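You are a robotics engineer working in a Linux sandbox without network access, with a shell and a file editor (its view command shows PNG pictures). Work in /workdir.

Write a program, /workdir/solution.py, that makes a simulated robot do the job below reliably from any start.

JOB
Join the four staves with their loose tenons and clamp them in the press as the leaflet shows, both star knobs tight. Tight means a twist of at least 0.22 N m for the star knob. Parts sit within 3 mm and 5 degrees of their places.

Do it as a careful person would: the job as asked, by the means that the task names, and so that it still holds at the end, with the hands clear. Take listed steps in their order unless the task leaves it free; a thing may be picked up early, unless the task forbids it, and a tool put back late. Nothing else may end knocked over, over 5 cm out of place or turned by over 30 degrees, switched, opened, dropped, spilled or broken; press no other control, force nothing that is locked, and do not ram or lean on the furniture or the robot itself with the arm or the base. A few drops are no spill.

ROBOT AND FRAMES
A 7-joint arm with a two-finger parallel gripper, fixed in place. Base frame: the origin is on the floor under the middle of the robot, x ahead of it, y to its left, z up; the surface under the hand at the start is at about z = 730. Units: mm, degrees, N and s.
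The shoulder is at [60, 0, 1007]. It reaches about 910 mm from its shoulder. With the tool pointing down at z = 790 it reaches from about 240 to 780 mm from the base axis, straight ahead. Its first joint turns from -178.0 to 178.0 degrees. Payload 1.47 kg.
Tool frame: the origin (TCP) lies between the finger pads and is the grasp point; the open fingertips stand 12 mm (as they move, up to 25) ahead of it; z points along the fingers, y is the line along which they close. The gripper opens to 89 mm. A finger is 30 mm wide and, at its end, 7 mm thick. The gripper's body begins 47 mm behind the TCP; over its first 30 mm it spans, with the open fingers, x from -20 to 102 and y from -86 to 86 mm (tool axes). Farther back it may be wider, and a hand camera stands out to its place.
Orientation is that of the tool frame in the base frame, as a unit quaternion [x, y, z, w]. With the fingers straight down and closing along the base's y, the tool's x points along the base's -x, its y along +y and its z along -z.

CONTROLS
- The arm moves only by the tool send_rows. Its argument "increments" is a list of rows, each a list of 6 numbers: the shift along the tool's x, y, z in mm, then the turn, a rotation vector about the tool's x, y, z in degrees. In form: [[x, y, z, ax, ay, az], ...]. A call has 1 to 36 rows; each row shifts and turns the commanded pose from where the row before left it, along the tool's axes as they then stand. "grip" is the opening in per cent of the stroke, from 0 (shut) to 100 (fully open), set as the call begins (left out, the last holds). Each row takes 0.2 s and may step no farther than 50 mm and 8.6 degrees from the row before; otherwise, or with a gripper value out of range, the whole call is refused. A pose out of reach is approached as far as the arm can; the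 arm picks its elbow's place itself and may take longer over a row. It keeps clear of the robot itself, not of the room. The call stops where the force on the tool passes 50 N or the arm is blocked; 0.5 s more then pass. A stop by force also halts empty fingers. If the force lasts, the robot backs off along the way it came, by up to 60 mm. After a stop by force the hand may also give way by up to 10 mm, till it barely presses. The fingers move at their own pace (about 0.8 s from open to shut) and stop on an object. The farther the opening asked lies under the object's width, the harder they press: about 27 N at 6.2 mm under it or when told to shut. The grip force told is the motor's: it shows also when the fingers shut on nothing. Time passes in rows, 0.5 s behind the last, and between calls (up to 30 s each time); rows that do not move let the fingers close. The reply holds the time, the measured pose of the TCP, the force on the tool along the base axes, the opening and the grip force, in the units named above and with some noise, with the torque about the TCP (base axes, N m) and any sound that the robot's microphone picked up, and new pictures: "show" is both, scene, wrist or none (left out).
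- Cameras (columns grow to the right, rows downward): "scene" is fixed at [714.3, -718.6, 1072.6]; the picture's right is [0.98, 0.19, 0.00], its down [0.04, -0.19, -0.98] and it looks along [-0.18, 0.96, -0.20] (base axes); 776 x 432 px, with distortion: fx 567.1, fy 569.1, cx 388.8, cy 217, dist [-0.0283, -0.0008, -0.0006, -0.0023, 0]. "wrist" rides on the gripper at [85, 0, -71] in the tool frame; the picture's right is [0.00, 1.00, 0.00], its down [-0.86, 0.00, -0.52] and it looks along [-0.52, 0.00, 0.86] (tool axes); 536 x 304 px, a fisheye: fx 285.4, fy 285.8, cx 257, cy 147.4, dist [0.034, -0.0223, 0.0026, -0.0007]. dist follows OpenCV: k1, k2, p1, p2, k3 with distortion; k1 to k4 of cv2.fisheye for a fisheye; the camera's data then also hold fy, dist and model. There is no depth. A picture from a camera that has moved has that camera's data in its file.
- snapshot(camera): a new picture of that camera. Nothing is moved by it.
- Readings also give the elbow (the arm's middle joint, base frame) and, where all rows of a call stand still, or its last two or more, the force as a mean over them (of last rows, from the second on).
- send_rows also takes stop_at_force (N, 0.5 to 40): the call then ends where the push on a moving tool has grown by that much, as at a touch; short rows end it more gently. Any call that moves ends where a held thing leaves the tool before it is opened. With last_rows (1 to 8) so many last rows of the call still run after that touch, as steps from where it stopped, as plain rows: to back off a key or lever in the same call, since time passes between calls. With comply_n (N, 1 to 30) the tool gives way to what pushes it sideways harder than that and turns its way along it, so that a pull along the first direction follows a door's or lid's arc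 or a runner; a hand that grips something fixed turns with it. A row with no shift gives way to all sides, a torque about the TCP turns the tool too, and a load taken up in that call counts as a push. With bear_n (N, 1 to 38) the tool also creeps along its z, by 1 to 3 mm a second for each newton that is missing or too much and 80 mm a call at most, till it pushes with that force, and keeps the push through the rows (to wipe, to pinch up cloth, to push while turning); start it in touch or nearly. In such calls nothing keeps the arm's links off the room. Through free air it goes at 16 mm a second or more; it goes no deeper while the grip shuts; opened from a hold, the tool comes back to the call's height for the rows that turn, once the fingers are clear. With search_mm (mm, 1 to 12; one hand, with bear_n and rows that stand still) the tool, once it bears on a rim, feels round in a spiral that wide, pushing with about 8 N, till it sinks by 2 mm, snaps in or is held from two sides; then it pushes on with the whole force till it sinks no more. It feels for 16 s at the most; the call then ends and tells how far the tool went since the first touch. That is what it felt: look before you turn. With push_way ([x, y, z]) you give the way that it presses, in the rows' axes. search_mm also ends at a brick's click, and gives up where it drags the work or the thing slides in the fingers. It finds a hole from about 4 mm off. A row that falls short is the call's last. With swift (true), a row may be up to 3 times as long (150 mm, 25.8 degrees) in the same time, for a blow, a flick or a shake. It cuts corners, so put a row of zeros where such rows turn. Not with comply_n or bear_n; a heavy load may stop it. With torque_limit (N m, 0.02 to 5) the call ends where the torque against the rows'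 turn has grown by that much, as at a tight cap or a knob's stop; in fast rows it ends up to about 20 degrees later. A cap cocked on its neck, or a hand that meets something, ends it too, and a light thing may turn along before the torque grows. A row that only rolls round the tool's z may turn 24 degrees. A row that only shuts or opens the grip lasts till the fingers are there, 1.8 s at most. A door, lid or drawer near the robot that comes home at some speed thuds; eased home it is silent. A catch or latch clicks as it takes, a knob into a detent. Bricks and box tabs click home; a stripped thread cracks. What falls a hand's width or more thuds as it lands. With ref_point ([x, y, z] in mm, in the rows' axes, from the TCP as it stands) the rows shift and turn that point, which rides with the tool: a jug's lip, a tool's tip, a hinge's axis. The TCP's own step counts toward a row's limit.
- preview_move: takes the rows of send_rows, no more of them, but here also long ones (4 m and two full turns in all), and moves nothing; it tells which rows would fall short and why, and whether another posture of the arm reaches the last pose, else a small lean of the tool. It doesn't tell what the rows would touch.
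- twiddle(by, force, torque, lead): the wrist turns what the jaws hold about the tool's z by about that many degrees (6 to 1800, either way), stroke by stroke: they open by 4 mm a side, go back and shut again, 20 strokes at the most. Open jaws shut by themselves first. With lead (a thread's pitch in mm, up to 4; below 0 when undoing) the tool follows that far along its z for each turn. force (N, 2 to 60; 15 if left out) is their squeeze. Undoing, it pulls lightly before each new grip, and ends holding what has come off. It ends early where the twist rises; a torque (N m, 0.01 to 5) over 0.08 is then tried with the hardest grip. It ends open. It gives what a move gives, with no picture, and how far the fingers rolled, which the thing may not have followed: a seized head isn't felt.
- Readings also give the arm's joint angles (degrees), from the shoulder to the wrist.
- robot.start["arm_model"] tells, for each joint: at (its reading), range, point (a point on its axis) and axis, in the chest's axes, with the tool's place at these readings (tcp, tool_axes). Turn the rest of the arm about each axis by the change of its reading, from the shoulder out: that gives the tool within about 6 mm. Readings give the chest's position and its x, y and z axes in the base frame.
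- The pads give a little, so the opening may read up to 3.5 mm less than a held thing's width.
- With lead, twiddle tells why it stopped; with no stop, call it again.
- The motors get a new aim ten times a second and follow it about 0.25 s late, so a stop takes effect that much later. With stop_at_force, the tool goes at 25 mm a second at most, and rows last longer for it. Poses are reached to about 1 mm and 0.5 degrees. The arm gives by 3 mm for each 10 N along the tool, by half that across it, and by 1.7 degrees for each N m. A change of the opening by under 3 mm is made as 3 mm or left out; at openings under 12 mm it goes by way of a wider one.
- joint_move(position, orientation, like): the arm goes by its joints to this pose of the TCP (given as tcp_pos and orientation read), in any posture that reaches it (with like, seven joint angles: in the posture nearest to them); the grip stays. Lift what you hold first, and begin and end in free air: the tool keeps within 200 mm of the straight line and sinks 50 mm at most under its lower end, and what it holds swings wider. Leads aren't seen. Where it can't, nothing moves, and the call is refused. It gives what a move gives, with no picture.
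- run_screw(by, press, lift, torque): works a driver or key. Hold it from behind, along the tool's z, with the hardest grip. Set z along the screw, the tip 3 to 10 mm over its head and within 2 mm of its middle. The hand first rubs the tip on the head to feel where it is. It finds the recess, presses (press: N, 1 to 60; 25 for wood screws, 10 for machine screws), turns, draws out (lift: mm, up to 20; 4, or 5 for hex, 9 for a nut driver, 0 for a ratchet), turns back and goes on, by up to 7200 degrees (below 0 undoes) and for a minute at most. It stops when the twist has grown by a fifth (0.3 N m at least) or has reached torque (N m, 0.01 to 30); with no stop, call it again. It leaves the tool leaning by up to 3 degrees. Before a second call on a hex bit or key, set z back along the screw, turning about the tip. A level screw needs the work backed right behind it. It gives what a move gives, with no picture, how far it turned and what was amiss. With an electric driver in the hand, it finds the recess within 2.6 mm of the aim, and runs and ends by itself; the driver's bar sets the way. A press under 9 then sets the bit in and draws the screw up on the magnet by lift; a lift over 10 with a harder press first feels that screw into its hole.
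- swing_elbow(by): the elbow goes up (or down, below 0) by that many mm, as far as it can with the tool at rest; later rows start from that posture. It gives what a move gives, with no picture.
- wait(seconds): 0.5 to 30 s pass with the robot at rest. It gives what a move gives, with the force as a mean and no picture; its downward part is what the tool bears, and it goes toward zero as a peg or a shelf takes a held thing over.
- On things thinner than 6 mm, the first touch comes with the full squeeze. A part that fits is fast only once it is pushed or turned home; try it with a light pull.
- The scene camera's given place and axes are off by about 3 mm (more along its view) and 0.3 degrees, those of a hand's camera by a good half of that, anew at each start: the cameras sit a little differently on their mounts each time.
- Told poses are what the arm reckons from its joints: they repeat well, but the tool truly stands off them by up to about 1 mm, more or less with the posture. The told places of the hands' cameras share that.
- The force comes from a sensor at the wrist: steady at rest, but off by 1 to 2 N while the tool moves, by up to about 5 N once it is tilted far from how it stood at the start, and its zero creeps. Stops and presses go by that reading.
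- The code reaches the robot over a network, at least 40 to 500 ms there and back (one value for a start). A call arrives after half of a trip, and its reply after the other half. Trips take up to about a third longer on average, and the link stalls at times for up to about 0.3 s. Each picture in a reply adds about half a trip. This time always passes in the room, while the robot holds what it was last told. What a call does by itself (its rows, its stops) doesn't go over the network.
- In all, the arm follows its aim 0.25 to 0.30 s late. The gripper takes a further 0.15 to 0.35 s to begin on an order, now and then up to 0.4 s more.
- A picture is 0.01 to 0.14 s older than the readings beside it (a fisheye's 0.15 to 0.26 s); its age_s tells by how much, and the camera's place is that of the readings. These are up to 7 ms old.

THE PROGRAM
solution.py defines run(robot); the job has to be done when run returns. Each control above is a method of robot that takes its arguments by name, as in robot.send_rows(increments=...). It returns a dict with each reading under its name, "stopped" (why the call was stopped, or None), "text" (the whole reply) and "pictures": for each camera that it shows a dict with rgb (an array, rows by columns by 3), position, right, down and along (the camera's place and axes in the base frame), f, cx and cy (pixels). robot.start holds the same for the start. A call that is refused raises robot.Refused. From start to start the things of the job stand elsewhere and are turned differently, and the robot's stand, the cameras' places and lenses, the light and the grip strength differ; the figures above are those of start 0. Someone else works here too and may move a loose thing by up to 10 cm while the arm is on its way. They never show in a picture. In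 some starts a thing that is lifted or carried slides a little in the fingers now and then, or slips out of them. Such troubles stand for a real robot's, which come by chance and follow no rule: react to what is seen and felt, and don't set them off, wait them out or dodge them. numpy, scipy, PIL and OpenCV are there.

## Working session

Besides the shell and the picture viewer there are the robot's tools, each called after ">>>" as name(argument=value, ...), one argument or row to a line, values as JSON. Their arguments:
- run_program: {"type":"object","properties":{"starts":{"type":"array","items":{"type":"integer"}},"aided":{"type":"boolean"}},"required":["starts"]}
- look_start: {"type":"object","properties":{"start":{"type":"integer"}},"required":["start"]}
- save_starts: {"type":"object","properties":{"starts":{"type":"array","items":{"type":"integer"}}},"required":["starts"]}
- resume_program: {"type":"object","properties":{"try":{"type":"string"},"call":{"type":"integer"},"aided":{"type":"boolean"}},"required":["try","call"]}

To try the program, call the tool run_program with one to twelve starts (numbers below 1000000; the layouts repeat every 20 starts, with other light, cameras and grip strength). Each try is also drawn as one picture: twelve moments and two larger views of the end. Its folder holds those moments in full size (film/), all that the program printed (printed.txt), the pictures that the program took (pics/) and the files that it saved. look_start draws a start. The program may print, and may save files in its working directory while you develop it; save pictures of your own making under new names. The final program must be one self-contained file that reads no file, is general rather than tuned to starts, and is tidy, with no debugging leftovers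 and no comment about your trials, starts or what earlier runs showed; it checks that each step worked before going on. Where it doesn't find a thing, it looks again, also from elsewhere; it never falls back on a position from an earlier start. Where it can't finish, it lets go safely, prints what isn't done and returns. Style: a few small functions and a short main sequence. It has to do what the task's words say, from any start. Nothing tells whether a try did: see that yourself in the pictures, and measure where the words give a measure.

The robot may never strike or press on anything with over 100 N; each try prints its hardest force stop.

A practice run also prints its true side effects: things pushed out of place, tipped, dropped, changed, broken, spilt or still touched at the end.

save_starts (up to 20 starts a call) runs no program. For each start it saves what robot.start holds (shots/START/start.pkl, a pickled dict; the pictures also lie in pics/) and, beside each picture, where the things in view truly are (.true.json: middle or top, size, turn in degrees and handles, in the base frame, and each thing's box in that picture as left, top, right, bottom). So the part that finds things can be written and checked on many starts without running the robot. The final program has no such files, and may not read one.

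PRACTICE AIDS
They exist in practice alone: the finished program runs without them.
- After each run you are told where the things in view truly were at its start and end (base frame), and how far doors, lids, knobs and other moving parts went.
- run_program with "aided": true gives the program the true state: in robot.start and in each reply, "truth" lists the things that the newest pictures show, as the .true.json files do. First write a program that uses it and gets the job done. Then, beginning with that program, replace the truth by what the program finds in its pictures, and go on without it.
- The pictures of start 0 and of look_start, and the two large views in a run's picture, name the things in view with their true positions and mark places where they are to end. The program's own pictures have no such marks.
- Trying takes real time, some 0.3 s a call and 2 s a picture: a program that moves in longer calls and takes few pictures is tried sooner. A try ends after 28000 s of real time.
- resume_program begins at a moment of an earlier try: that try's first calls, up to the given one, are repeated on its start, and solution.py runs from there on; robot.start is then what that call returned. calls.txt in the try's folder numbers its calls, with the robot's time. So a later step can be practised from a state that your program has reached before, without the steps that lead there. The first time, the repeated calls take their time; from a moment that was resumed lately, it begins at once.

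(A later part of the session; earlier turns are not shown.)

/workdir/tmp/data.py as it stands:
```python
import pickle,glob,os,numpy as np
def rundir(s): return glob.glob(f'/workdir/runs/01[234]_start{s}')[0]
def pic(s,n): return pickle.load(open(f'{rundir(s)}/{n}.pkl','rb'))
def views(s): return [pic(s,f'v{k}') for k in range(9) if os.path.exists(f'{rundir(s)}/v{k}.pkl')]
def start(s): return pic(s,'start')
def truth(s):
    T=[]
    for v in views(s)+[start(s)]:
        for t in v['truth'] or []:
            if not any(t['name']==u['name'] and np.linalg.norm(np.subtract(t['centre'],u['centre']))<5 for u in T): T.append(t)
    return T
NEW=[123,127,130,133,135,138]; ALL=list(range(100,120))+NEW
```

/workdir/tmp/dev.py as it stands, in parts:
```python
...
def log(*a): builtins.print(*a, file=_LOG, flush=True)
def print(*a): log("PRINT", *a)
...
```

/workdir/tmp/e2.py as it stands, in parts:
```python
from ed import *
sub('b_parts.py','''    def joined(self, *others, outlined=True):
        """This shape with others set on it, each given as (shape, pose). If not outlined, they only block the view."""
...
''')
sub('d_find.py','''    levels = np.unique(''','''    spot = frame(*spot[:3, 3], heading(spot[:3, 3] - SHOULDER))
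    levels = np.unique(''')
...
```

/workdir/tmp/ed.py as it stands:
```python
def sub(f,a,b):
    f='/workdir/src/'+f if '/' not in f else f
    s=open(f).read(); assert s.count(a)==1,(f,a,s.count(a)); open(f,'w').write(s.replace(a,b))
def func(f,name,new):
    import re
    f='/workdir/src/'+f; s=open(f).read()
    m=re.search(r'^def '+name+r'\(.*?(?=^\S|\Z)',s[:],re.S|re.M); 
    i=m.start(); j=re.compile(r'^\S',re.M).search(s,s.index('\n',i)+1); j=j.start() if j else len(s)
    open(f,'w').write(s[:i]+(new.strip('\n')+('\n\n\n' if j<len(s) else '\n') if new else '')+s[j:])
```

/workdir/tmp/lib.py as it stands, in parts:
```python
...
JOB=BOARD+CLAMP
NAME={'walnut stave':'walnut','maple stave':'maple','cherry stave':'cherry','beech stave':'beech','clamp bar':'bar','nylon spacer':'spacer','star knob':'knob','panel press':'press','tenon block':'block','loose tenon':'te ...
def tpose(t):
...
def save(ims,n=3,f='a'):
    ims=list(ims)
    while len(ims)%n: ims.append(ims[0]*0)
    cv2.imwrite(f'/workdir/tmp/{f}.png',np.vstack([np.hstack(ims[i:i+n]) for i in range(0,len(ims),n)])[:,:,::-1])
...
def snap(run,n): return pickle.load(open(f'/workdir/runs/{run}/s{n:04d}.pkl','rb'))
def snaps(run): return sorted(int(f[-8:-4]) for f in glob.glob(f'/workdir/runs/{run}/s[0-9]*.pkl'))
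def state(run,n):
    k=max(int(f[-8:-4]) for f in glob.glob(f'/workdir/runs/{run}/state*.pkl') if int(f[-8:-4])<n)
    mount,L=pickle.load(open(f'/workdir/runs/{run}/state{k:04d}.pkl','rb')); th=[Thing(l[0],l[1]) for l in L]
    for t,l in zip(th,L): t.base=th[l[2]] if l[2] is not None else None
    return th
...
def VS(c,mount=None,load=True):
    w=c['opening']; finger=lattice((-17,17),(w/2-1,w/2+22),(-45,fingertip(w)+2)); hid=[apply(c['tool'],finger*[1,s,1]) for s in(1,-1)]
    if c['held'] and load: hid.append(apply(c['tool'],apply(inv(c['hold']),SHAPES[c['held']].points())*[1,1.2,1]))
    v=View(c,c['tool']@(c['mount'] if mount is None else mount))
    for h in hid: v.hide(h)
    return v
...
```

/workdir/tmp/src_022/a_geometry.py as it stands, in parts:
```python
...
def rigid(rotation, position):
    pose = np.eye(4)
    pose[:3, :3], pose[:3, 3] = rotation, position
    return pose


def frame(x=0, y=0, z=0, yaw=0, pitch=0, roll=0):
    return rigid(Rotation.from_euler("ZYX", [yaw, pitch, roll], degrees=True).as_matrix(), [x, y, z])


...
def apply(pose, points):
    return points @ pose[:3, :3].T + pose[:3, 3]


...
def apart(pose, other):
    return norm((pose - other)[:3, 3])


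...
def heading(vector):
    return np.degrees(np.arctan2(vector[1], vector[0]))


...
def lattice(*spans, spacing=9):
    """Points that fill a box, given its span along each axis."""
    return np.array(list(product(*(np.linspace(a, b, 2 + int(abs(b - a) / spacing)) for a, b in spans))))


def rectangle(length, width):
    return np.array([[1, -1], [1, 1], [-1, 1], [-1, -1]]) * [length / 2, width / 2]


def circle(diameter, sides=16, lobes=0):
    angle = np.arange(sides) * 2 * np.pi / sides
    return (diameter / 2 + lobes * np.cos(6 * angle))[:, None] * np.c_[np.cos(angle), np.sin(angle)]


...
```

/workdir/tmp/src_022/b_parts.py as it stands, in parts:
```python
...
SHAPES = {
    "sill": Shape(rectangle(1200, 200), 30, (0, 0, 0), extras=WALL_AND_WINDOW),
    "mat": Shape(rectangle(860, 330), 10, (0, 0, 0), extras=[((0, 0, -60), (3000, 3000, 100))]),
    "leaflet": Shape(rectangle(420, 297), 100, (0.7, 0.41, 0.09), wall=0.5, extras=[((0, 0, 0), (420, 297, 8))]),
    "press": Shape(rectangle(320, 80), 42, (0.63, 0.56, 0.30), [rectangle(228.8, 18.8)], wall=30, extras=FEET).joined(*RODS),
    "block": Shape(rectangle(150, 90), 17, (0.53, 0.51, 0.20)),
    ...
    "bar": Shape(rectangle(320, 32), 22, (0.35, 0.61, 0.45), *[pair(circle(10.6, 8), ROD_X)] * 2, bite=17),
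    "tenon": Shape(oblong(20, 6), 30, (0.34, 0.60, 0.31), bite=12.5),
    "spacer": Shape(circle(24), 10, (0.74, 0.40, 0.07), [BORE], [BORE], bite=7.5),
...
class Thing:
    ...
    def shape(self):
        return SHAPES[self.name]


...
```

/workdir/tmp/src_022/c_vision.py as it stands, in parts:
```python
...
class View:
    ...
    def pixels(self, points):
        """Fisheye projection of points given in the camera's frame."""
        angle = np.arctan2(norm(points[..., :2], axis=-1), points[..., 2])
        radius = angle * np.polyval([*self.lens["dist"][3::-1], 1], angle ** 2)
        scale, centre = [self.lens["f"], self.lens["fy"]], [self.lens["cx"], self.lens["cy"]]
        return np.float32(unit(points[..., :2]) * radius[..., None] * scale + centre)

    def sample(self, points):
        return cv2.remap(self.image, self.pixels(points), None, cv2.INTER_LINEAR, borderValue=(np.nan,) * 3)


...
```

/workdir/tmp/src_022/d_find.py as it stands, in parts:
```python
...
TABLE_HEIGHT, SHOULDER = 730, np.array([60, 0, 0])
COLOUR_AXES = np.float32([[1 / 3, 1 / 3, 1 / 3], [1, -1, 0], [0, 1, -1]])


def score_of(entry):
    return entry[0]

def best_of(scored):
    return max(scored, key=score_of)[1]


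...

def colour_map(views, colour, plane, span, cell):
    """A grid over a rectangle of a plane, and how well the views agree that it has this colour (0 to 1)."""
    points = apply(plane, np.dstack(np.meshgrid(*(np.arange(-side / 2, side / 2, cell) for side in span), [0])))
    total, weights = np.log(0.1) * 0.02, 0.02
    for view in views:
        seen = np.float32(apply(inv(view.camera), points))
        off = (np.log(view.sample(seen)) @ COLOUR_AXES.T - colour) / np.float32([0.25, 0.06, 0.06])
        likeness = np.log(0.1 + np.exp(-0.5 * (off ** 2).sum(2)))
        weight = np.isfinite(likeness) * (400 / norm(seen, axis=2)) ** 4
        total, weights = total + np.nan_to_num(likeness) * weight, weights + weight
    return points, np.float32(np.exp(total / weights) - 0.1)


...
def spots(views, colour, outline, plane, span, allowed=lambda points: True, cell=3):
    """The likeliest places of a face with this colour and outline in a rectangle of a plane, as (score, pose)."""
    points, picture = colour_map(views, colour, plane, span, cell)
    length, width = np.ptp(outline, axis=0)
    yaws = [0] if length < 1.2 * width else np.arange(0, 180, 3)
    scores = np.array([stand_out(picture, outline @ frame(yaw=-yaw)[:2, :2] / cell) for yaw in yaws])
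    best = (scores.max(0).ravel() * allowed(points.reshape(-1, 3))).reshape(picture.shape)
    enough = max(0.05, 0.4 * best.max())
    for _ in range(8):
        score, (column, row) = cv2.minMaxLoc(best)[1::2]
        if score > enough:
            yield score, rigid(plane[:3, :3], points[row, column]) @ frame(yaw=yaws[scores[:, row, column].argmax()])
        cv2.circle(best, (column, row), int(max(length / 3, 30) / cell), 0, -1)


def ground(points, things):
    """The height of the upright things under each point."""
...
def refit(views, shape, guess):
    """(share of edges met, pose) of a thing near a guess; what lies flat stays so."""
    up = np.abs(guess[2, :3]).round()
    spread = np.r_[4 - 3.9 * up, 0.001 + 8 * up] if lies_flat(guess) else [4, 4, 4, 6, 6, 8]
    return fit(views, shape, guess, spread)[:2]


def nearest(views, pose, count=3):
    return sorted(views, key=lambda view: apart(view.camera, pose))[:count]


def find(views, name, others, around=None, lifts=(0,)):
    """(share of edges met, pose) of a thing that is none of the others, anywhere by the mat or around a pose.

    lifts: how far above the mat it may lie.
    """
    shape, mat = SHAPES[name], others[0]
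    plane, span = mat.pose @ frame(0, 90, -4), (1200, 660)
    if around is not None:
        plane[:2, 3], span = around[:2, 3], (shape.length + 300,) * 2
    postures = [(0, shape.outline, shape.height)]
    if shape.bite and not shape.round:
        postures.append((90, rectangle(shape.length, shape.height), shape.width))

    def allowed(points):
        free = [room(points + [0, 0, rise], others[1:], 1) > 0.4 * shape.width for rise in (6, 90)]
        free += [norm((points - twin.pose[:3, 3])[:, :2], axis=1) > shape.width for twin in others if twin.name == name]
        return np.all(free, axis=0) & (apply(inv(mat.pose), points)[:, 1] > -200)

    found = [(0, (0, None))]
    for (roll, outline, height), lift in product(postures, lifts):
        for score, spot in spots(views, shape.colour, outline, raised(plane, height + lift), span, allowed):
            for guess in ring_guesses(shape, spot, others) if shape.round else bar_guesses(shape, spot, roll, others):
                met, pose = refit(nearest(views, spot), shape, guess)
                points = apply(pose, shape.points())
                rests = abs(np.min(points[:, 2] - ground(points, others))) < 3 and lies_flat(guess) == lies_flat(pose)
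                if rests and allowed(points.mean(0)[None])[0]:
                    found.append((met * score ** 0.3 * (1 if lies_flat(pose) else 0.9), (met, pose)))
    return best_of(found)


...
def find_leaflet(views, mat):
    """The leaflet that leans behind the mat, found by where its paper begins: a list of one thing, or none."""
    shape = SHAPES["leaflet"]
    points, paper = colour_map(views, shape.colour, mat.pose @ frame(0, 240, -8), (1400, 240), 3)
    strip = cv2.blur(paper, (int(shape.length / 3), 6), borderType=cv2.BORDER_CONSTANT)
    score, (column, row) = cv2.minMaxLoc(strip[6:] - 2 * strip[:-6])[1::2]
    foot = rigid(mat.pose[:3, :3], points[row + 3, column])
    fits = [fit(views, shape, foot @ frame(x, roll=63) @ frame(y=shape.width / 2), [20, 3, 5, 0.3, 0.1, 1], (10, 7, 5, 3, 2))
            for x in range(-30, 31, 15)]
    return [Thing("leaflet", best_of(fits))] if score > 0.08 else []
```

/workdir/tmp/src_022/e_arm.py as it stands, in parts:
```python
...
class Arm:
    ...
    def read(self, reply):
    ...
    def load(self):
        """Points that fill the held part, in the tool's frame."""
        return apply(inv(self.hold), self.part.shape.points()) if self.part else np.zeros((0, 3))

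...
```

```bash
cd /workdir/tmp; cat > g3.py <<'EOF'
from lib import *
CASES=[]
for s in (400,401,409,411,413,414,415,416,417,418,419):
    run=f'022_start{s}'; seen={}
    for n in snaps(run):
        c=snap(run,n)
        for t in c['truth'] or []:
            if t['name']=='loose tenon' and t['tilt']>20:
                key=tuple(np.round(np.array(t['centre'])/6).astype(int))
                seen.setdefault(key,(t,[]))[1].append(n)
    for k,(t,ns) in seen.items():
        if len(ns)>=2 and t['centre'][2]<900: CASES.append((run,t,ns))
pickle.dump(CASES,open('tenon_cases.pkl','wb'))
ims=[]
for run,t,ns in CASES:
    print(run[-3:],t['centre'],t['yaw'],t['tilt'],len(ns),ns[:6])
    best=None
    for n in ns[:12]:
        c=snap(run,n); v=VS(c); p=apply(inv(v.camera),np.array(t['centre'],float)); q=v.pixels(p)
        if 20<q[0]<516 and 20<q[1]<250 and (best is None or norm(p)<best[0]): best=(norm(p),c,q)
    if best:
        im=cv2.getRectSubPix(best[1]['rgb'],(100,100),tuple(map(float,best[2]))); im=cv2.resize(im,None,fx=2.4,fy=2.4,interpolation=cv2.INTER_CUBIC)
        cv2.putText(im,f'{run[-3:]} {ns[0]} d{best[0]:.0f}',(2,14),0,.5,(255,255,0),1); ims.append(im)
save(ims,6)
EOF
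python g3.py
```

```text
400 [626.0, 186.0, 785.0] -156.0 90 146 [150, 153, 156, 159, 162, 165]
409 [878.0, -51.0, 733.0] -51.0 90 166 [375, 378, 381, 384, 387, 390]
411 [251.0, -214.0, 3.0] -46.0 90 115 [591, 594, 597, 600, 603, 606]
411 [524.0, -106.0, 785.0] 180.0 90 50 [837, 841, 844, 847, 850, 853]
413 [817.0, 55.0, 733.0] -118.0 90 48 [244, 247, 250, 253, 257, 265]
414 [627.0, -391.0, 739.0] -28.0 103 487 [226, 229, 232, 235, 239, 247]
415 [622.0, 251.0, 743.0] -141.0 90 128 [104, 107, 110, 113, 117, 121]
416 [575.0, 246.0, 743.0] -69.0 90 356 [140, 143, 146, 149, 152, 155]
416 [528.0, -8.0, 743.0] -97.0 90 275 [487, 490, 494, 502, 506, 529]
416 [507.0, 366.0, 743.0] 38.0 90 156 [1009, 1013, 1016, 1019, 1022, 1025]
417 [420.0, 507.0, 743.0] -98.0 90 251 [129, 132, 136, 144, 148, 157]
418 [552.0, 355.0, 743.0] 108.0 90 16 [121, 124, 127, 130, 133, 136]
418 [542.0, 43.0, 743.0] 75.0 90 24 [181, 184, 188, 197, 200, 204]
418 [545.0, 44.0, 743.0] 76.0 90 9 [309, 312, 316, 325, 328, 332]
418 [550.0, 44.0, 743.0] 76.0 90 12 [357, 360, 364, 373, 376, 380]
419 [681.0, 176.0, 743.0] 61.0 90 35 [144, 147, 150, 153, 157, 165]
```

View /workdir/tmp/a.png

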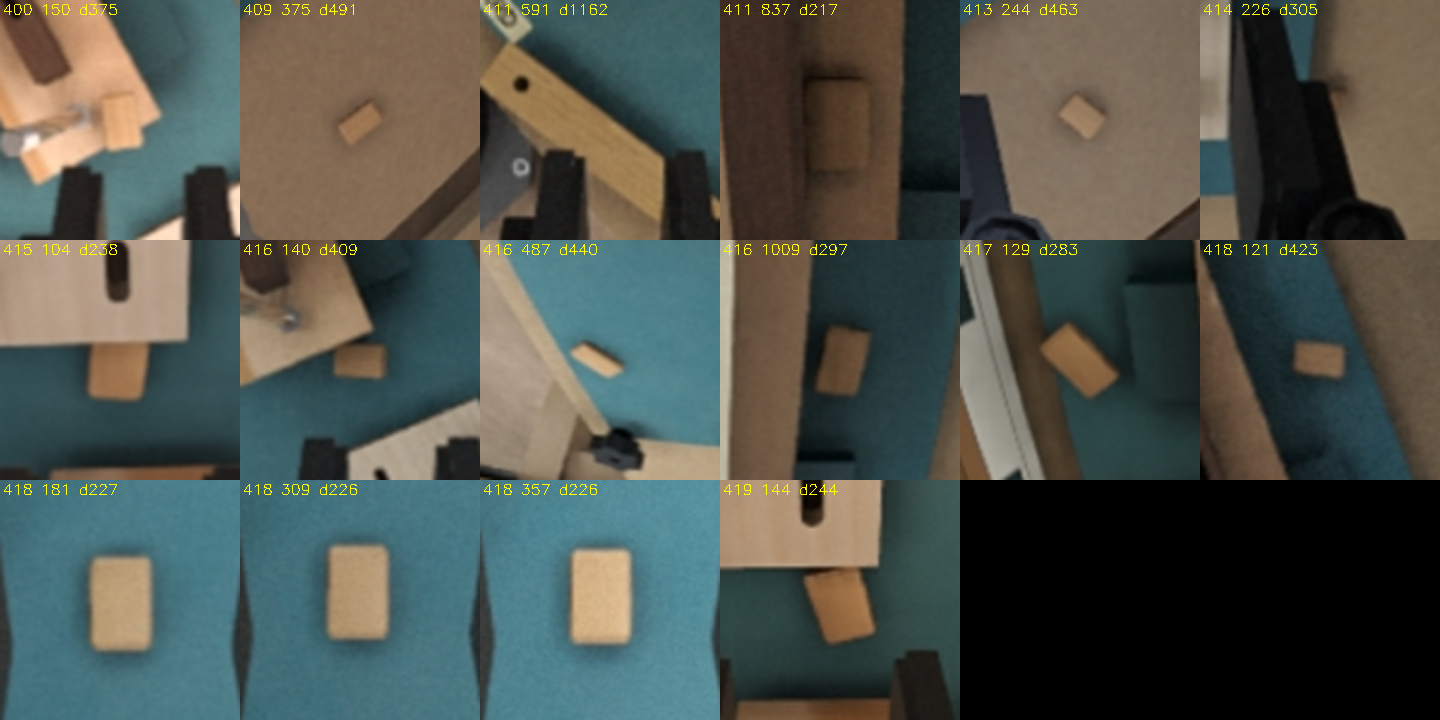

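```bash
cd /workdir/tmp; cat > g4.py <<'EOF'
from lib import *
CASES=[c for c in pickle.load(open('tenon_cases.pkl','rb')) if c[1]['centre'][2]>700]
sh=SHAPES['tenon']
def truepose(t,k=0): return frame(*t['centre'],t['yaw']+k)@frame(roll=90)@frame(z=15)
if __name__=='__main__':
  for run,t,ns in CASES:
    rows=[]
    for n in ns[:60]:
        c=snap(run,n); v=VS(c); P=truepose(t); p=apply(inv(v.camera),np.array(t['centre'],float)); q=v.pixels(p)
        if not(20<q[0]<516 and 20<q[1]<284) or norm(p)>520: continue
        pts=np.array(t['centre'])+lattice((-5,5),(-5,5),(3,3))
        col=np.log(v.sample(apply(inv(v.camera),pts)[None])[0])@COLOUR_AXES.T
        if not np.isfinite(col).all(): continue
        m=max(refit([v],sh,truepose(t,k))[0] for k in(0,90))
        rows.append([norm(p),*col.mean(0),m,refit([v],sh,truepose(t,0))[0]])
    rows=np.array(rows)
    if len(rows): print(run[-3:],t['centre'],len(rows),np.median(rows,0),rows.std(0)[1:5])
EOF
python g4.py
```

```text
400 [626.0, 186.0, 785.0] 22 [389.39   0.4    0.58   0.32   0.43   0.43] [0.09 0.02 0.03 0.06]
409 [878.0, -51.0, 733.0] 8 [503.02   0.47   0.65   0.38   0.42   0.42] [0.06 0.01 0.01 0.03]
411 [524.0, -106.0, 785.0] 16 [399.03  -0.19   0.67   0.28   0.3    0.26] [0.18 0.03 0.03 0.11]
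413 [817.0, 55.0, 733.0] 6 [464.11   0.44   0.62   0.36   0.47   0.47] [0.07 0.03 0.01 0.07]
414 [627.0, -391.0, 739.0] 10 [433.35   0.27   0.61   0.35   0.36   0.35] [0.04 0.01 0.   0.03]
415 [622.0, 251.0, 743.0] 26 [421.87   0.33   0.61   0.37   0.73   0.73] [0.12 0.03 0.04 0.12]
416 [575.0, 246.0, 743.0] 15 [429.01   0.13   0.66   0.36   0.64   0.64] [0.23 0.03 0.03 0.16]
416 [528.0, -8.0, 743.0] 9 [439.78   0.64   0.62   0.38   0.7    0.7 ] [0.06 0.04 0.04 0.11]
416 [507.0, 366.0, 743.0] 13 [436.54  -0.05   0.67   0.36   0.59   0.59] [0.33 0.08 0.07 0.16]
417 [420.0, 507.0, 743.0] 18 [422.33   0.39   0.64   0.38   0.71   0.71] [0.09 0.04 0.04 0.12]
418 [552.0, 355.0, 743.0] 5 [440.93   0.33   0.65   0.37   0.73   0.73] [0.05 0.01 0.01 0.1 ]
418 [542.0, 43.0, 743.0] 12 [402.55   0.56   0.59   0.34   0.69   0.69] [0.08 0.03 0.01 0.14]
418 [545.0, 44.0, 743.0] 8 [418.02   0.47   0.63   0.35   0.78   0.78] [0.08 0.02 0.01 0.04]
418 [550.0, 44.0, 743.0] 12 [417.99   0.48   0.63   0.35   0.76   0.76] [0.08 0.02 0.   0.06]
419 [681.0, 176.0, 743.0] 20 [421.46   0.29   0.64   0.37   0.79   0.79] [0.08 0.01 0.01 0.11]
```

```bash
cd /workdir/tmp; cat > g5.py <<'EOF'
from g4 import *
def blend(views, points, measure):
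    total, weights = 0, 1e-3
    for view in views:
        seen = np.float32(apply(inv(view.camera), points))
        value = measure(np.log(view.sample(seen)) @ COLOUR_AXES.T)
        weight = np.isfinite(value) * (400 / norm(seen, axis=2)) ** 4
        total, weights = total + np.nan_to_num(value) * weight, weights + weight
    return np.float32(total / weights)
def patch(outline, half=20):
    k=np.zeros((2*half+1,)*2,np.float32); big=np.zeros((8*half+4,)*2,np.uint8)
    cv2.fillPoly(big,[np.int32(16*(4*(outline+half+.5)-.5))],255,shift=4); k=cv2.resize(np.float32(big),k.shape,interpolation=cv2.INTER_AREA)
    return k/k.sum()
def detect(views, others, plane, span, W=(1,0,2), cell=1.5):
    points = apply(plane, np.dstack(np.meshgrid(*(np.arange(-side / 2, side / 2, cell) for side in span), [0])))
    points[...,2]=ground(points.reshape(-1,3),others).reshape(points.shape[:2])+6
    glow=blend(views,points,lambda c:c@np.float32(W))
    like=blend(views,points,lambda c:-0.5*(((c-(.42,.62,.36))/(.4,.07,.07))**2).sum(2).clip(0,8))
    best=[];yaws=np.arange(0,180,10)
    for yaw in yaws:
        R=frame(yaw=-yaw)[:2,:2]/cell
        f=lambda pic,size,at:cv2.filter2D(pic,-1,patch((rectangle(*size)+at)@R))
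        sides=[f(glow,(3,15),(s*11.5,0))-f(glow,(3,15),(s*17.5,0)) for s in(1,-1)]+[f(glow,(24,3),(0,s*6.5))-f(glow,(24,3),(0,s*12.5)) for s in(1,-1)]
        sides=np.clip(sides,0,None); sides=sides/(sides+.1)
        sd=np.sqrt(np.maximum(f(glow**2,(23,13),(0,0))-f(glow,(23,13),(0,0))**2,0))
        best.append((sides+.05).prod(0)**.25*np.exp(f(like,(23,13),(0,0))/2)*np.exp(-(sd/.15)**2))
    best=np.array(best); b=best.max(0); out=[]
    for _ in range(5):
        s,(c,r)=cv2.minMaxLoc(b)[1::2]; out.append((s,points[r,c],heading(plane[:,0])+yaws[best[:,r,c].argmax()])); cv2.circle(b,(c,r),14,0,-1)
    return out,glow,best.max(0)
def scene(run,t,ns,k=2):
    things=state(run,ns[0]); P=np.array(t['centre'],float); vs=[]
    for n in ns[:70]:
        c=snap(run,n)
        if c['tool'][2,3]<1000 or c['held']: continue
        v=VS(c); p=apply(inv(v.camera),P); q=v.pixels(p)
        if 10<q[0]<526 and 10<q[1]<294 and norm(p)<560 and all(apart(v.camera,w.camera)>30 for w in vs): vs.append(v)
        if len(vs)==k: break
    return things,vs,P
if __name__=='__main__':
  ims=[]
  for run,t,ns in CASES:
    things,vs,P=scene(run,t,ns,int(sys.argv[1]))
    if not vs: continue
    others=[x for x in things if x.name!='tenon' or x.base]
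    plane=things[0].pose.copy(); plane[:2,3]=P[:2]+[20,-30]
    out,glow,b=detect(vs,others,plane,(450,450),eval(sys.argv[2]))
    tr_=[s for s,p,y in out if norm((p-P)[:2])<6]; fp=[(round(s,2),p.round()) for s,p,y in out if norm((p-P)[:2])>=6][:1]
    print(run[-3:],P,len(vs),'true',np.round(tr_,2),'false',fp)
    ims.append(np.uint8(np.dstack([np.clip(glow*80+60,0,255)]*2+[np.clip(glow*80+60+b*400*(b>.2),0,255)])))
  save(ims,5)
EOF
time python g5.py 2 "(1,0,2)"
```

```text
400 [626. 186. 785.] 2 true [0.52] false [(0.48, array([504., 321., 788.]))]
409 [878. -51. 733.] 2 true [0.71] false [(0.39, array([ 634., -107.,  736.]))]
411 [ 524. -106.  785.] 2 true [] false [(0.62, array([487.,  64., 788.]))]
413 [817.  55. 733.] 2 true [0.76] false [(0.38, array([677.,  21., 736.]))]
414 [ 627. -391.  739.] 2 true [0.38] false [(0.38, array([ 422., -339.,  769.]))]
415 [622. 251. 743.] 2 true [0.75] false [(0.5, array([521., 378., 788.]))]
416 [575. 246. 743.] 2 true [] false [(0.58, array([556., 264., 789.]))]
416 [528.  -8. 743.] 2 true [0.72] false [(0.48, array([849., -25., 737.]))]
416 [507. 366. 743.] 2 true [] false [(0.61, array([241., 327., 769.]))]
417 [420. 507. 743.] 2 true [0.78] false [(0.7, array([296., 449., 746.]))]
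418 [552. 355. 743.] 2 true [0.78] false [(0.62, array([408., 411., 789.]))]
418 [542.  43. 743.] 2 true [0.81] false [(0.56, array([467.,  98., 769.]))]
418 [545.  44. 743.] 2 true [0.8] false [(0.55, array([467.,  97., 769.]))]
418 [550.  44. 743.] 2 true [0.79] false [(0.55, array([467.,  98., 769.]))]
419 [681. 176. 743.] 2 true [0.75] false [(0.51, array([539.,  98., 768.]))]
real	0m19.585s
user	0m22.418s
sys	0m0.124s
```

View /workdir/tmp/a.png

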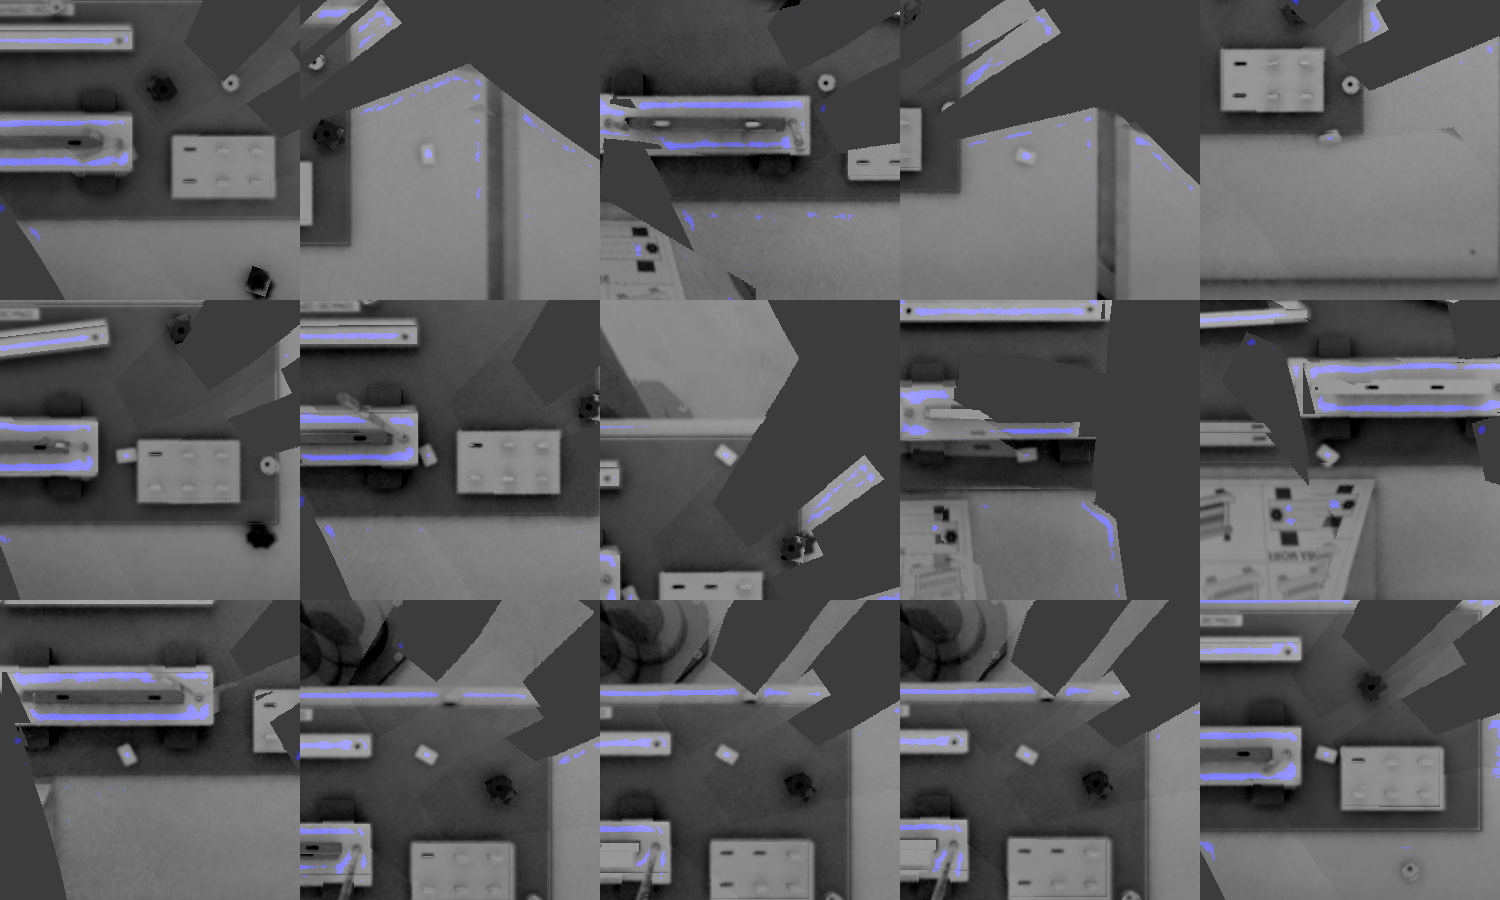

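```bash
cd /workdir/tmp; cat > g6.py <<'EOF'
from g5 import *
def blend(views, points, measure):
    total, weights = 0, 0
    for view in views:
        seen = np.float32(apply(inv(view.camera), points))
        value = measure(np.log(view.sample(seen)) @ COLOUR_AXES.T)
        weight = np.isfinite(value) * (400 / norm(seen, axis=2)) ** 4
        total, weights = total + np.nan_to_num(value) * weight, weights + weight
    return np.float32(total / np.where(weights>0,weights,np.nan))
RIM=[((s*15,y),(s,0)) for s in(1,-1) for y in(-6,0,6)]+[((x,s*10),(0,s)) for s in(1,-1) for x in(-11,-4,4,11)]
def detect(views, others, plane, span, W=(1,0,2), cell=1.5,a=3,b=3,K=.1,e=.03):
    points = apply(plane, np.dstack(np.meshgrid(*(np.arange(-side / 2, side / 2, cell) for side in span), [0])))
    points[...,2]=ground(points.reshape(-1,3),others).reshape(points.shape[:2])+6
    glow=cv2.blur(blend(views,points,lambda c:c@np.float32(W)),(2,2))
    like=np.nan_to_num(blend(views,points,lambda c:-0.5*(((c-(.42,.62,.36))/(.4,.07,.07))**2).sum(2).clip(0,8)),nan=-4)
    like=np.exp(cv2.blur(like,(8,8))/2)
    best=[];yaws=np.arange(0,180,10)
    for yaw in yaws:
        R=frame(yaw=-yaw)[:2,:2]/cell
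        at=lambda p:np.roll(glow,-np.round(p@R).astype(int)[::-1],(0,1))
        s=0
        for p,n in np.array(RIM,float):
            d=np.nan_to_num(np.minimum(at(p-a*n),glow+.1)-at(p+b*n)).clip(0); s=s+np.log(e+d/(d+K))
        best.append(np.exp(s/len(RIM))*like)
    best=np.array(best); b=best.max(0); out=[]
    for _ in range(5):
        s,(c,r)=cv2.minMaxLoc(b)[1::2]; out.append((s,points[r,c],heading(plane[:,0])+yaws[best[:,r,c].argmax()])); cv2.circle(b,(c,r),14,0,-1)
    return out,np.nan_to_num(glow),best.max(0)
if __name__=='__main__':
  S=[]
  for run,t,ns in CASES:
    things,vs,P=scene(run,t,ns,int(sys.argv[1]))
    others=[x for x in things if x.name!='tenon' or x.base]
    plane=things[0].pose.copy(); plane[:2,3]=P[:2]+[20,-30]; S.append((run,vs,others,plane,P))
  for kw in eval(sys.argv[2]):
    line=[]
    for run,vs,others,plane,P in S:
        out,glow,b=detect(vs,others,plane,(450,450),**kw)
        tr_=[s for s,p,y in out if norm((p-P)[:2])<6]+[0]; fp=[s for s,p,y in out if norm((p-P)[:2])>=6]
        line.append(f'{tr_[0]*100:2.0f}/{fp[0]*100:2.0f}')
    print(' '.join(line),kw)
EOF
time python g6.py 2 "[{},dict(W=(1,0,0)),dict(a=3,b=2),dict(K=.05),dict(e=.1),dict(W=(1,2,2)),dict(W=(1,0,4)),dict(a=4,b=4)]"; python g6.py 5 "[{}]"
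```

```text
59/54  0/ 3  0/10  0/ 3  0/15 85/54  0/62 73/56  0/49  0/54  0/15  0/50  0/49  0/48 84/54 {}
 0/46  0/ 3  0/10  0/ 3  0/13 72/43  0/43 64/42  0/49  0/48  0/14  0/45  0/43  0/42 78/46 {'W': (1, 0, 0)}
 0/56  0/ 3  0/10  0/ 3  0/13 85/55  0/62 72/59  0/43  0/52  0/15  0/51  0/49  0/48 83/52 {'a': 3, 'b': 2}
70/65  0/ 3  0/12  0/ 3  0/22 91/61  0/71 77/65  0/63  0/65  0/17  0/61  0/56  0/55 87/65 {'K': 0.05}
65/59  0/10  0/22  0/10  0/20 92/60  0/68 79/63  0/56  0/62  0/28  0/56  0/54  0/54 90/60 {'e': 0.1}
65/60  0/ 3  0/10  0/ 3  0/15 90/57  0/63 78/59  0/49  0/61  0/17  0/52  0/54  0/55 87/59 {'W': (1, 2, 2)}
70/62  0/ 3  0/11  0/ 3  0/19 90/56  0/63 76/59  0/55  0/64  0/17  0/54  0/53  0/53 86/58 {'W': (1, 0, 4)}
 0/61  0/ 3  0/11  0/ 3  0/16 87/57  0/64 74/61  0/54  0/62  0/16  0/53  0/52  0/50 85/58 {'a': 4, 'b': 4}
58/55  0/33  0/47 21/23  0/13 86/53 68/59 78/55 51/71 86/63 86/60 79/53  0/49  0/48 86/52 {}
real	0m35.785s
user	0m57.842s
sys	0m0.212s
```

```bash
cd /workdir/tmp; sed -i 's/glow=cv2.blur(blend(views,points,lambda c:c@np.float32(W)),(2,2))/glow=cv2.GaussianBlur(blend(views,points,lambda c:c@np.float32(W)),(3,3),0)/' g6.py; time python g6.py 2 "[{},dict(W=(1,0,0)),dict(a=3,b=2),dict(K=.2),dict(e=.01),dict(W=(1,2,2)),dict(W=(1,0,4)),dict(a=2,b=3)]"; python g6.py 5 "[{}]"
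```

```text
 0/58 70/24  0/63 75/19 41/18 85/55 66/61 72/59 43/49 87/60 85/62 84/50 84/50 85/48 83/53 {}
 0/45 58/19  0/53 65/19 26/14 70/42 56/53 62/38 37/49 81/49 78/46 75/45 74/44 76/41 78/46 {'W': (1, 0, 0)}
 0/57 68/23  0/57 74/19 41/15 85/55 66/61 71/60 42/43 86/53 84/60 83/51 83/51 85/48 83/51 {'a': 3, 'b': 2}
 0/47 55/17  0/50 60/14 34/13 75/44 58/49 65/48 38/35 79/47 79/50 76/42 76/42 78/40 77/43 {'K': 0.2}
 0/57 68/22  0/61 73/18 37/16 83/53 65/60 70/57 42/47 85/58 84/61 82/49 82/49 84/47 82/51 {'e': 0.01}
65/60 75/24  0/64 79/20 56/17 90/59 71/67 77/62 45/50 90/62 89/73 88/54 88/56 90/56 87/57 {'W': (1, 2, 2)}
70/61 76/28  0/67 80/22 54/21 90/58 70/66 75/62 45/55 89/66 88/75 87/55 87/54 89/53 86/58 {'W': (1, 0, 4)}
 0/53 65/22  0/58 68/18 33/15 83/55 64/55 70/51 41/46 86/54 84/53 83/49 82/47 84/47 82/50 {'a': 2, 'b': 3}
58/56 68/33  0/60 71/26 46/20 85/54 67/61 77/57 51/71 85/65 85/62 78/53 84/50 85/48 86/54 {}
real	0m33.541s
user	0m55.440s
sys	0m0.120s
```

```bash
cd /workdir/tmp; python - <<'EOF'
s=open('g6.py').read()
s=s.replace("K=.1,e=.03):","K=.1,e=.03,U=.2,m=0):")
s=s.replace("d=np.nan_to_num(np.minimum(at(p-a*n),glow+.1)-at(p+b*n)).clip(0); s=s+np.log(e+d/(d+K))","i=at(p-a*n); d=np.nan_to_num(i-at(p+b*n)).clip(0); s=s+np.log(e+d/(d+K)*np.nan_to_num(np.exp(-((i-glow)/U)**2)))")
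s=s.replace("RIM=[((s*15,y),(s,0)) for s in(1,-1) for y in(-6,0,6)]+[((x,s*10),(0,s)) for s in(1,-1) for x in(-11,-4,4,11)]","RIM=[((s*15,y),(s,0)) for s in(1,-1) for y in(-6,0,6)]+[((x,s*10),(0,s)) for s in(1,-1) for x in(-11,-4,4,11)]")
s=s.replace("fp=[s for s,p,y in out if norm((p-P)[:2])>=6]","fp=[(s,p[2]) for s,p,y in out if norm((p-P)[:2])>=6]").replace("{fp[0]*100:2.0f}","{fp[0][0]*100:2.0f}{'^' if fp[0][1]>750 else ' '}")
open('g6.py','w').write(s)
EOF
python g6.py 2 "[dict(W=(1,0,4),U=u,e=e,a=a) for u in(.15,.3) for e in(.01,.1) for a in(3,4.5)]"; python g6.py 5 "[dict(W=(1,0,4),U=.3,e=.01)]"
```

```text
 0/42^  0/21   0/35^ 47/18   0/17   0/34^  0/46^  0/32^  0/41^  0/38^  0/40^  0/34^  0/31^  0/41^  0/41^ {'W': (1, 0, 4), 'U': 0.15, 'e': 0.01, 'a': 3}
 0/46^ 31/25   0/40^ 66/19  22/22   0/40^  0/50^ 26/40^  0/45^  0/42^  0/41^  0/38^  0/39^  0/41^  0/43^ {'W': (1, 0, 4), 'U': 0.15, 'e': 0.01, 'a': 4.5}
 0/51^  0/30   0/45^ 57/25  31/24   0/43^  0/54^ 21/45^  0/49^  0/46^  0/49^  0/43^  0/42^  0/49^  0/48^ {'W': (1, 0, 4), 'U': 0.15, 'e': 0.1, 'a': 3}
39/54^ 41/33   0/49^ 75/27  40/28   0/49^  0/58^ 37/53^  0/53^  0/50^  0/49^ 38/46^ 34/47^  0/51^  0/52^ {'W': (1, 0, 4), 'U': 0.15, 'e': 0.1, 'a': 4.5}
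 0/47^ 49/22   0/53^ 69/19  27/19   0/42^  0/50^ 33/35^  0/50^  0/47^  0/46^ 33/41^ 32/44^  0/48^  0/45^ {'W': (1, 0, 4), 'U': 0.3, 'e': 0.01, 'a': 3}
42/50^ 61/27   0/58^ 76/20  36/23  45/45^  0/52^ 56/45^  0/52^  0/50^ 49/49^ 62/43^ 61/42^ 57/49^ 50/47^ {'W': (1, 0, 4), 'U': 0.3, 'e': 0.01, 'a': 4.5}
 0/55^ 58/31   0/61^ 78/26  42/25   0/51^  0/58^ 45/49^  0/58^  0/55^  0/56^ 43/49^ 42/52^ 38/56^  0/51^ {'W': (1, 0, 4), 'U': 0.3, 'e': 0.1, 'a': 3}
51/58^ 69/34   0/66^ 85/27  50/28  55/54^  0/60^ 63/56^  0/60^ 54/57^ 57/58^ 70/51^ 69/52^ 65/58^ 59/54^ {'W': (1, 0, 4), 'U': 0.3, 'e': 0.1, 'a': 4.5}
 0/50^ 49/31   0/43^ 62/26  29/20   0/37^  0/45^ 43/27^  0/45^  0/47^  0/50^  0/50^ 32/44^  0/48^  0/44^ {'W': (1, 0, 4), 'U': 0.3, 'e': 0.01}
```

```bash
cd /workdir/tmp; python - <<'EOF'
from ed import *
func('d_find.py','colour_map','''
def grid(plane, span, cell):
    return apply(plane, np.dstack(np.meshgrid(*(np.arange(-side / 2, side / 2, cell) for side in span), [0])))


def blend(views, points, measure, unseen):
    """A measure of the colours that the views show at a grid of points; the closer views count more."""
    total, weights = unseen * 0.02, 0.02
    for view in views:
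        seen = np.float32(apply(inv(view.camera), points))
        value = measure(np.log(view.sample(seen)) @ COLOUR_AXES.T)
        weight = np.isfinite(value) * (400 / norm(seen, axis=2)) ** 4
        total, weights = total + np.nan_to_num(value) * weight, weights + weight
    return np.float32(total / weights)


def colour_map(views, colour, points):
    """How well the views agree that the points of a grid have this colour (0 to 1)."""
    def likeness(colours):
        off = (colours - colour) / np.float32([0.25, 0.06, 0.06])
        return np.log(0.1 + np.exp(-0.5 * (off ** 2).sum(2)))

    return np.exp(blend(views, points, likeness, np.log(0.1))) - 0.1
''')
sub('d_find.py','''    points, picture = colour_map(views, colour, plane, span, cell)
''','''    points = grid(plane, span, cell)
    picture = colour_map(views, colour, points)
''')
sub('d_find.py','''    points, paper = colour_map(views, shape.colour, mat.pose @ frame(0, 240, -8), (1400, 240), 3)
    strip = cv2.blur(paper, (int''','''    points = grid(mat.pose @ frame(0, 240, -8), (1400, 240), 3)
    strip = cv2.blur(colour_map(views, shape.colour, points), (int''')
sub('d_find.py','''def find(views, name''','''def find_tenon(views, others, plane, span, cell=1.5):
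    """(score, pose) of a tenon that lies flat: an oblong that is lighter and warmer than its surroundings all round."""
    shape, points = SHAPES["tenon"], grid(plane, span, cell)
    level = ground(points.reshape(-1, 3), others).reshape(points.shape[:2])
    points[..., 2] = level + shape.width
    glow = cv2.GaussianBlur(blend(views, points, lambda colours: colours @ np.float32([1, 0, 4]), 3), (3, 3), 0)
    doubt = np.where(level > plane[2, 3] + 8, 0.7, 1) * (apply(inv(others[0].pose), points)[..., 1] > -200)
    doubt *= (cv2.blur(colour_map(views, shape.colour, points), (8, 8)) + 0.01) ** 0.2
    found = []
    for yaw in range(0, 180, 10):
        offsets = np.int32((TENON_RIM @ frame(yaw=-yaw)[:2, :2] / cell).round())
        steps = np.array([np.subtract(*(np.roll(glow, -offset, (1, 0)) for offset in across)) for across in offsets]).clip(0)
        score, (column, row) = cv2.minMaxLoc(np.exp(np.log(0.03 + steps / (steps + 0.1)).mean(0)) * doubt)[1::2]
        middle = rigid(plane[:3, :3], points[row, column] - [0, 0, shape.width / 2]) @ frame(yaw=yaw + 90, roll=90)
        found.append((score, (score, middle @ frame(z=shape.height / 2))))
    score, pose = best_of(found)
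    return score, refit(nearest(views, pose), shape, pose)[1]


def find(views, name''')
sub('d_find.py','''    postures = [(0, shape.outline, shape.height)]
''','''    if name == "tenon":
        return find_tenon(views, others, plane, span)
    postures = [(0, shape.outline, shape.height)]
''')
sub('d_find.py','''[0, 1, -1]])
''','''[0, 1, -1]])
# Pairs of points just inside and just outside the outline of a tenon that lies flat.
TENON_RIM = np.array([[(12, y), (18, y)] for y in (-6, 0, 6)] + [[(x, 7), (x, 13)] for x in (-11, -4, 4, 11)])
TENON_RIM = np.r_[TENON_RIM, -TENON_RIM]
''')
sub('b_parts.py','(0.34, 0.60, 0.31)','(0.38, 0.62, 0.36)')
EOF
cat > g7.py <<'EOF'
from g5 import scene,CASES
from lib import *
import time
for run,t,ns in CASES:
    line=''
    for k,wide in((2,0),(5,0),(14,1)):
        things,vs,P=scene(run,t,ns,k)
        if wide: vs=[VS(c) for c in (snap(run,n) for n in ns[:40]) if c['tool'][2,3]>1000 and not c['held']][:20]
        others=[x for x in things if x.name!='tenon' or x.base]
        t0=time.time(); s,p=find(vs,'tenon',others,None if wide else frame(*P+[20,-30,0]))
        d=apply(p,np.array([0,0,-15]))-P
        line+=f' | {s:.2f} '+(f'{d.round(1)} {(heading(p[:,0])-t["yaw"]+90)%180-90:.0f}' if norm(d)<8 else 'WRONG')
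    print(run[-3:],P[2],line,f'{time.time()-t0:.0f}s')
EOF
python g7.py | sed 's/  */ /g'
```

```text
400 785.0 | 0.66 WRONG | 0.62 WRONG | 0.55 WRONG 4s
409 733.0 | 0.76 [ 2.3 -4. -0.1] -1 | 0.76 [ 2.2 -3.8 -0.1] -2 | 0.76 [ 2.2 -3.9 -0.1] -1 4s
411 785.0 | 0.55 WRONG | 0.61 WRONG | 0.62 WRONG 4s
413 733.0 | 0.78 [-0.6 1.9 -0.1] 2 | 0.77 [-0.4 1.8 -0.1] 2 | 0.78 [-1.3 1.4 -0.1] 4 4s
414 739.0 | 0.72 [ 3.9 -0.8 -6.2] 10 | 0.75 [ 3.4 -0.6 -6.2] 9 | 0.78 [ 3.4 -0.9 -6.2] 9 4s
415 743.0 | 0.91 [ 0.5 0.4 -0.3] -8 | 0.92 [-0.1 0.7 -0.3] -7 | 0.92 [-0.1 0.5 -0.3] -6 4s
416 743.0 | 0.79 [ 0.6 -0.5 1.3] 1 | 0.80 [ 0.3 -0.5 1.3] -2 | 0.80 [ 0.4 -0.6 1.3] 1 4s
416 743.0 | 0.78 [-1. -0.7 1.3] 2 | 0.82 [-0.5 0.1 1.3] 1 | 0.82 [-0.1 0.4 1.3] 2 4s
416 743.0 | 0.60 [-0.3 -0.7 1.3] -5 | 0.83 WRONG | 0.82 WRONG 4s
417 743.0 | 0.91 [ 0.1 -0.2 0.5] 7 | 0.91 [-0.3 0.4 0.5] 1 | 0.91 [-0.3 0.4 0.5] 1 4s
418 743.0 | 0.92 [-0.5 0.3 1.1] 4 | 0.92 [-0.5 0.3 1.1] 4 | 0.92 [-0.6 0.2 1.1] 3 3s
418 743.0 | 0.88 [-0.4 -0.1 1.1] 0 | 0.84 [-0.2 -0.3 1.1] 0 | 0.85 [-0.1 -0.1 1.1] 1 3s
418 743.0 | 0.88 [-0.3 -0.8 1.1] -0 | 0.88 [-0.3 -0.8 1.1] -0 | 0.88 [ 2.8 -0.5 1.1] -1 2s
418 743.0 | 0.89 [ 0. -0.1 1.1] -0 | 0.89 [ 0. -0.1 1.1] -0 | 0.89 [ 3.4 -0.9 1.1] -0 2s
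419 743.0 | 0.90 [-1.2 0.3 0.1] 2 | 0.92 [-1.3 0.3 0.1] 1 | 0.93 [-1. 0.1 0.1] 2 4s
```

```bash
cd /workdir/tmp; cat > g8.py <<'EOF'
from g5 import scene,CASES
from lib import *
ims=[]
for i in (0,2,8):
    run,t,ns=CASES[i]
    for k in(2,5):
        things,vs,P=scene(run,t,ns,k)
        others=[x for x in things if x.name!='tenon' or x.base]
        s,p=find(vs,'tenon',others,frame(*P+[20,-30,0])); print(run,round(s,2),apply(p,np.array([0,0,-15])),P)
        for v in nearest(vs,p,2):
            q=v.pixels(apply(inv(v.camera),apply(p,np.array([0,0,-15.])))); im=v.lens['rgb'].copy(); cv2.circle(im,tuple(map(int,q)),3,(255,0,0),1)
            ims.append(cv2.resize(cv2.getRectSubPix(im,(100,100),tuple(map(float,q))),None,fx=2.4,fy=2.4,interpolation=cv2.INTER_CUBIC))
save(ims,4)
EOF
python g8.py
```

```text
022_start400 0.66 [581.73 152.36 743.16] [626. 186. 785.]
022_start400 0.62 [508.03 223.28 743.16] [626. 186. 785.]
022_start411 0.55 [542.99  -9.64 743.24] [ 524. -106.  785.]
022_start411 0.61 [ 467.37 -210.17  743.24] [ 524. -106.  785.]
022_start416 0.6 [506.69 365.31 744.27] [507. 366. 743.]
022_start416 0.83 [574.72 244.97 744.27] [507. 366. 743.]
```

View /workdir/tmp/a.png

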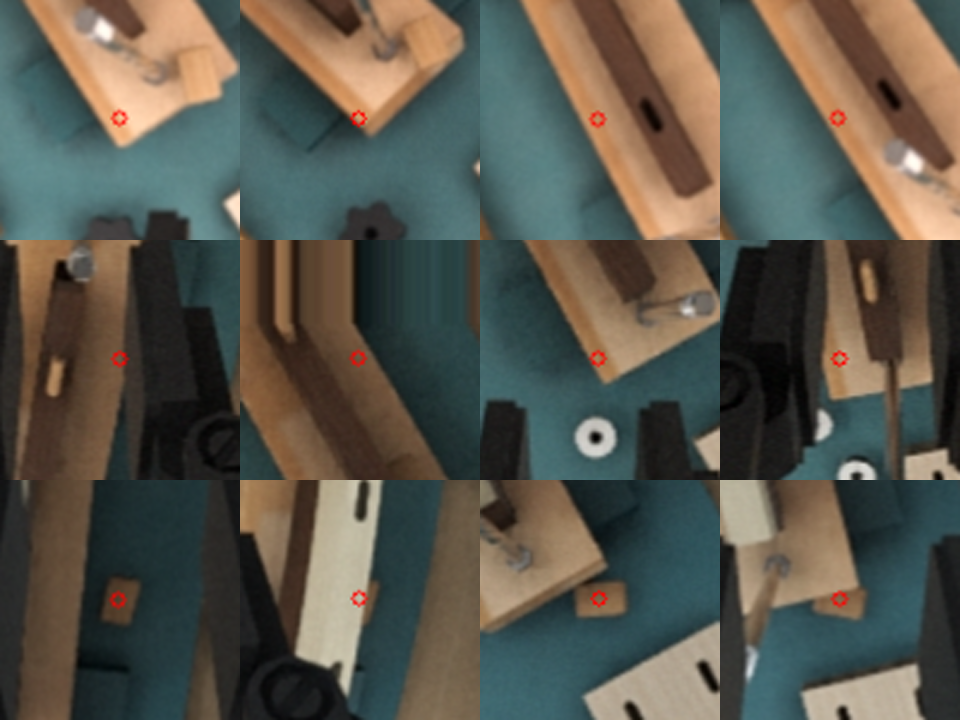

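```bash
cd /workdir/tmp; python - <<'EOF'
from ed import *
sub('d_find.py','''    doubt = np.where(level > plane[2, 3] + 8, 0.7, 1) * (apply(inv(others[0].pose), points)[..., 1] > -200)
    doubt *= (cv2.blur(colour_map(views, shape.colour, points), (8, 8)) + 0.01) ** 0.2
''','''    free = (cv2.dilate(level, np.ones((11, 11))) < level + 12) & (apply(inv(others[0].pose), points)[..., 1] > -200)
    likely = free * np.where(level > plane[2, 3] + 8, 0.7, 1) * (colour_map(views, shape.colour, points) + 0.01) ** 0.2
''')
sub('d_find.py','* doubt)','* likely)')
EOF
python g7.py | sed 's/  */ /g'; python g8.py
```

```text
400 785.0 | 0.52 [ 1.4 -0.1 0.2] -3 | 0.51 [ 1.6 -0.3 0.2] -10 | 0.51 WRONG 5s
409 733.0 | 0.74 [ 2.3 -4. -0.1] -1 | 0.75 [ 2.2 -3.8 -0.1] -2 | 0.75 [ 2.2 -3.9 -0.1] -1 5s
411 785.0 | 0.53 WRONG | 0.52 WRONG | 0.64 WRONG 3s
413 733.0 | 0.78 [-0.6 1.9 -0.1] 2 | 0.77 [-0.4 1.8 -0.1] 2 | 0.79 [-1.3 1.4 -0.1] 4 3s
414 739.0 | 0.78 [ 3.9 -0.8 -6.2] 10 | 0.81 [ 3.3 -0.4 -6.2] 10 | 0.83 [ 3.3 -0.9 -6.2] 9 4s
415 743.0 | 0.91 [ 0.5 0.4 -0.3] -8 | 0.92 [-0.1 0.7 -0.3] -7 | 0.92 [-0.2 0.6 -0.3] -5 4s
416 743.0 | 0.83 [ 0.6 -0.5 1.3] 1 | 0.83 [ 0.2 -0.5 1.3] -2 | 0.84 [ 0.4 -0.6 1.3] 1 4s
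416 743.0 | 0.79 [-1. -0.7 1.3] 2 | 0.82 [-0.5 0.1 1.3] 1 | 0.84 WRONG 4s
416 743.0 | 0.65 [-0.3 -0.6 1.3] -5 | 0.85 WRONG | 0.83 WRONG 4s
417 743.0 | 0.91 [ 0. -0.2 0.5] 8 | 0.92 [-0.3 0.4 0.5] 1 | 0.92 [-0.3 0.4 0.5] 1 3s
418 743.0 | 0.92 [-0.5 0.3 1.1] 4 | 0.92 [-0.5 0.3 1.1] 4 | 0.92 [-0.7 0.2 1.1] 3 3s
418 743.0 | 0.88 [-0.4 -0.1 1.1] 0 | 0.85 [-0.3 -0.2 1.1] -3 | 0.87 [-0.2 -0.2 1.1] -3 2s
418 743.0 | 0.88 [-0.3 -0.9 1.1] -0 | 0.88 [-0.3 -0.9 1.1] -0 | 0.89 [ 2.8 -0.5 1.1] -0 2s
418 743.0 | 0.90 [ 0. -0.1 1.1] -0 | 0.90 [ 0. -0.1 1.1] -0 | 0.90 [ 3.4 -0.9 1.1] -0 2s
419 743.0 | 0.90 [-1.2 0.3 0.1] 2 | 0.92 [-1.3 0.3 0.1] 1 | 0.93 [-1. -0. 0.1] 2 4s
022_start400 0.52 [627.37 185.94 785.16] [626. 186. 785.]
022_start400 0.51 [627.6  185.66 785.16] [626. 186. 785.]
022_start411 0.53 [ 529.69 -189.95  785.3 ] [ 524. -106.  785.]
022_start411 0.52 [ 529.57 -189.82  785.3 ] [ 524. -106.  785.]
022_start416 0.65 [506.74 365.36 744.27] [507. 366. 743.]
022_start416 0.85 [574.72 244.97 744.27] [507. 366. 743.]
```

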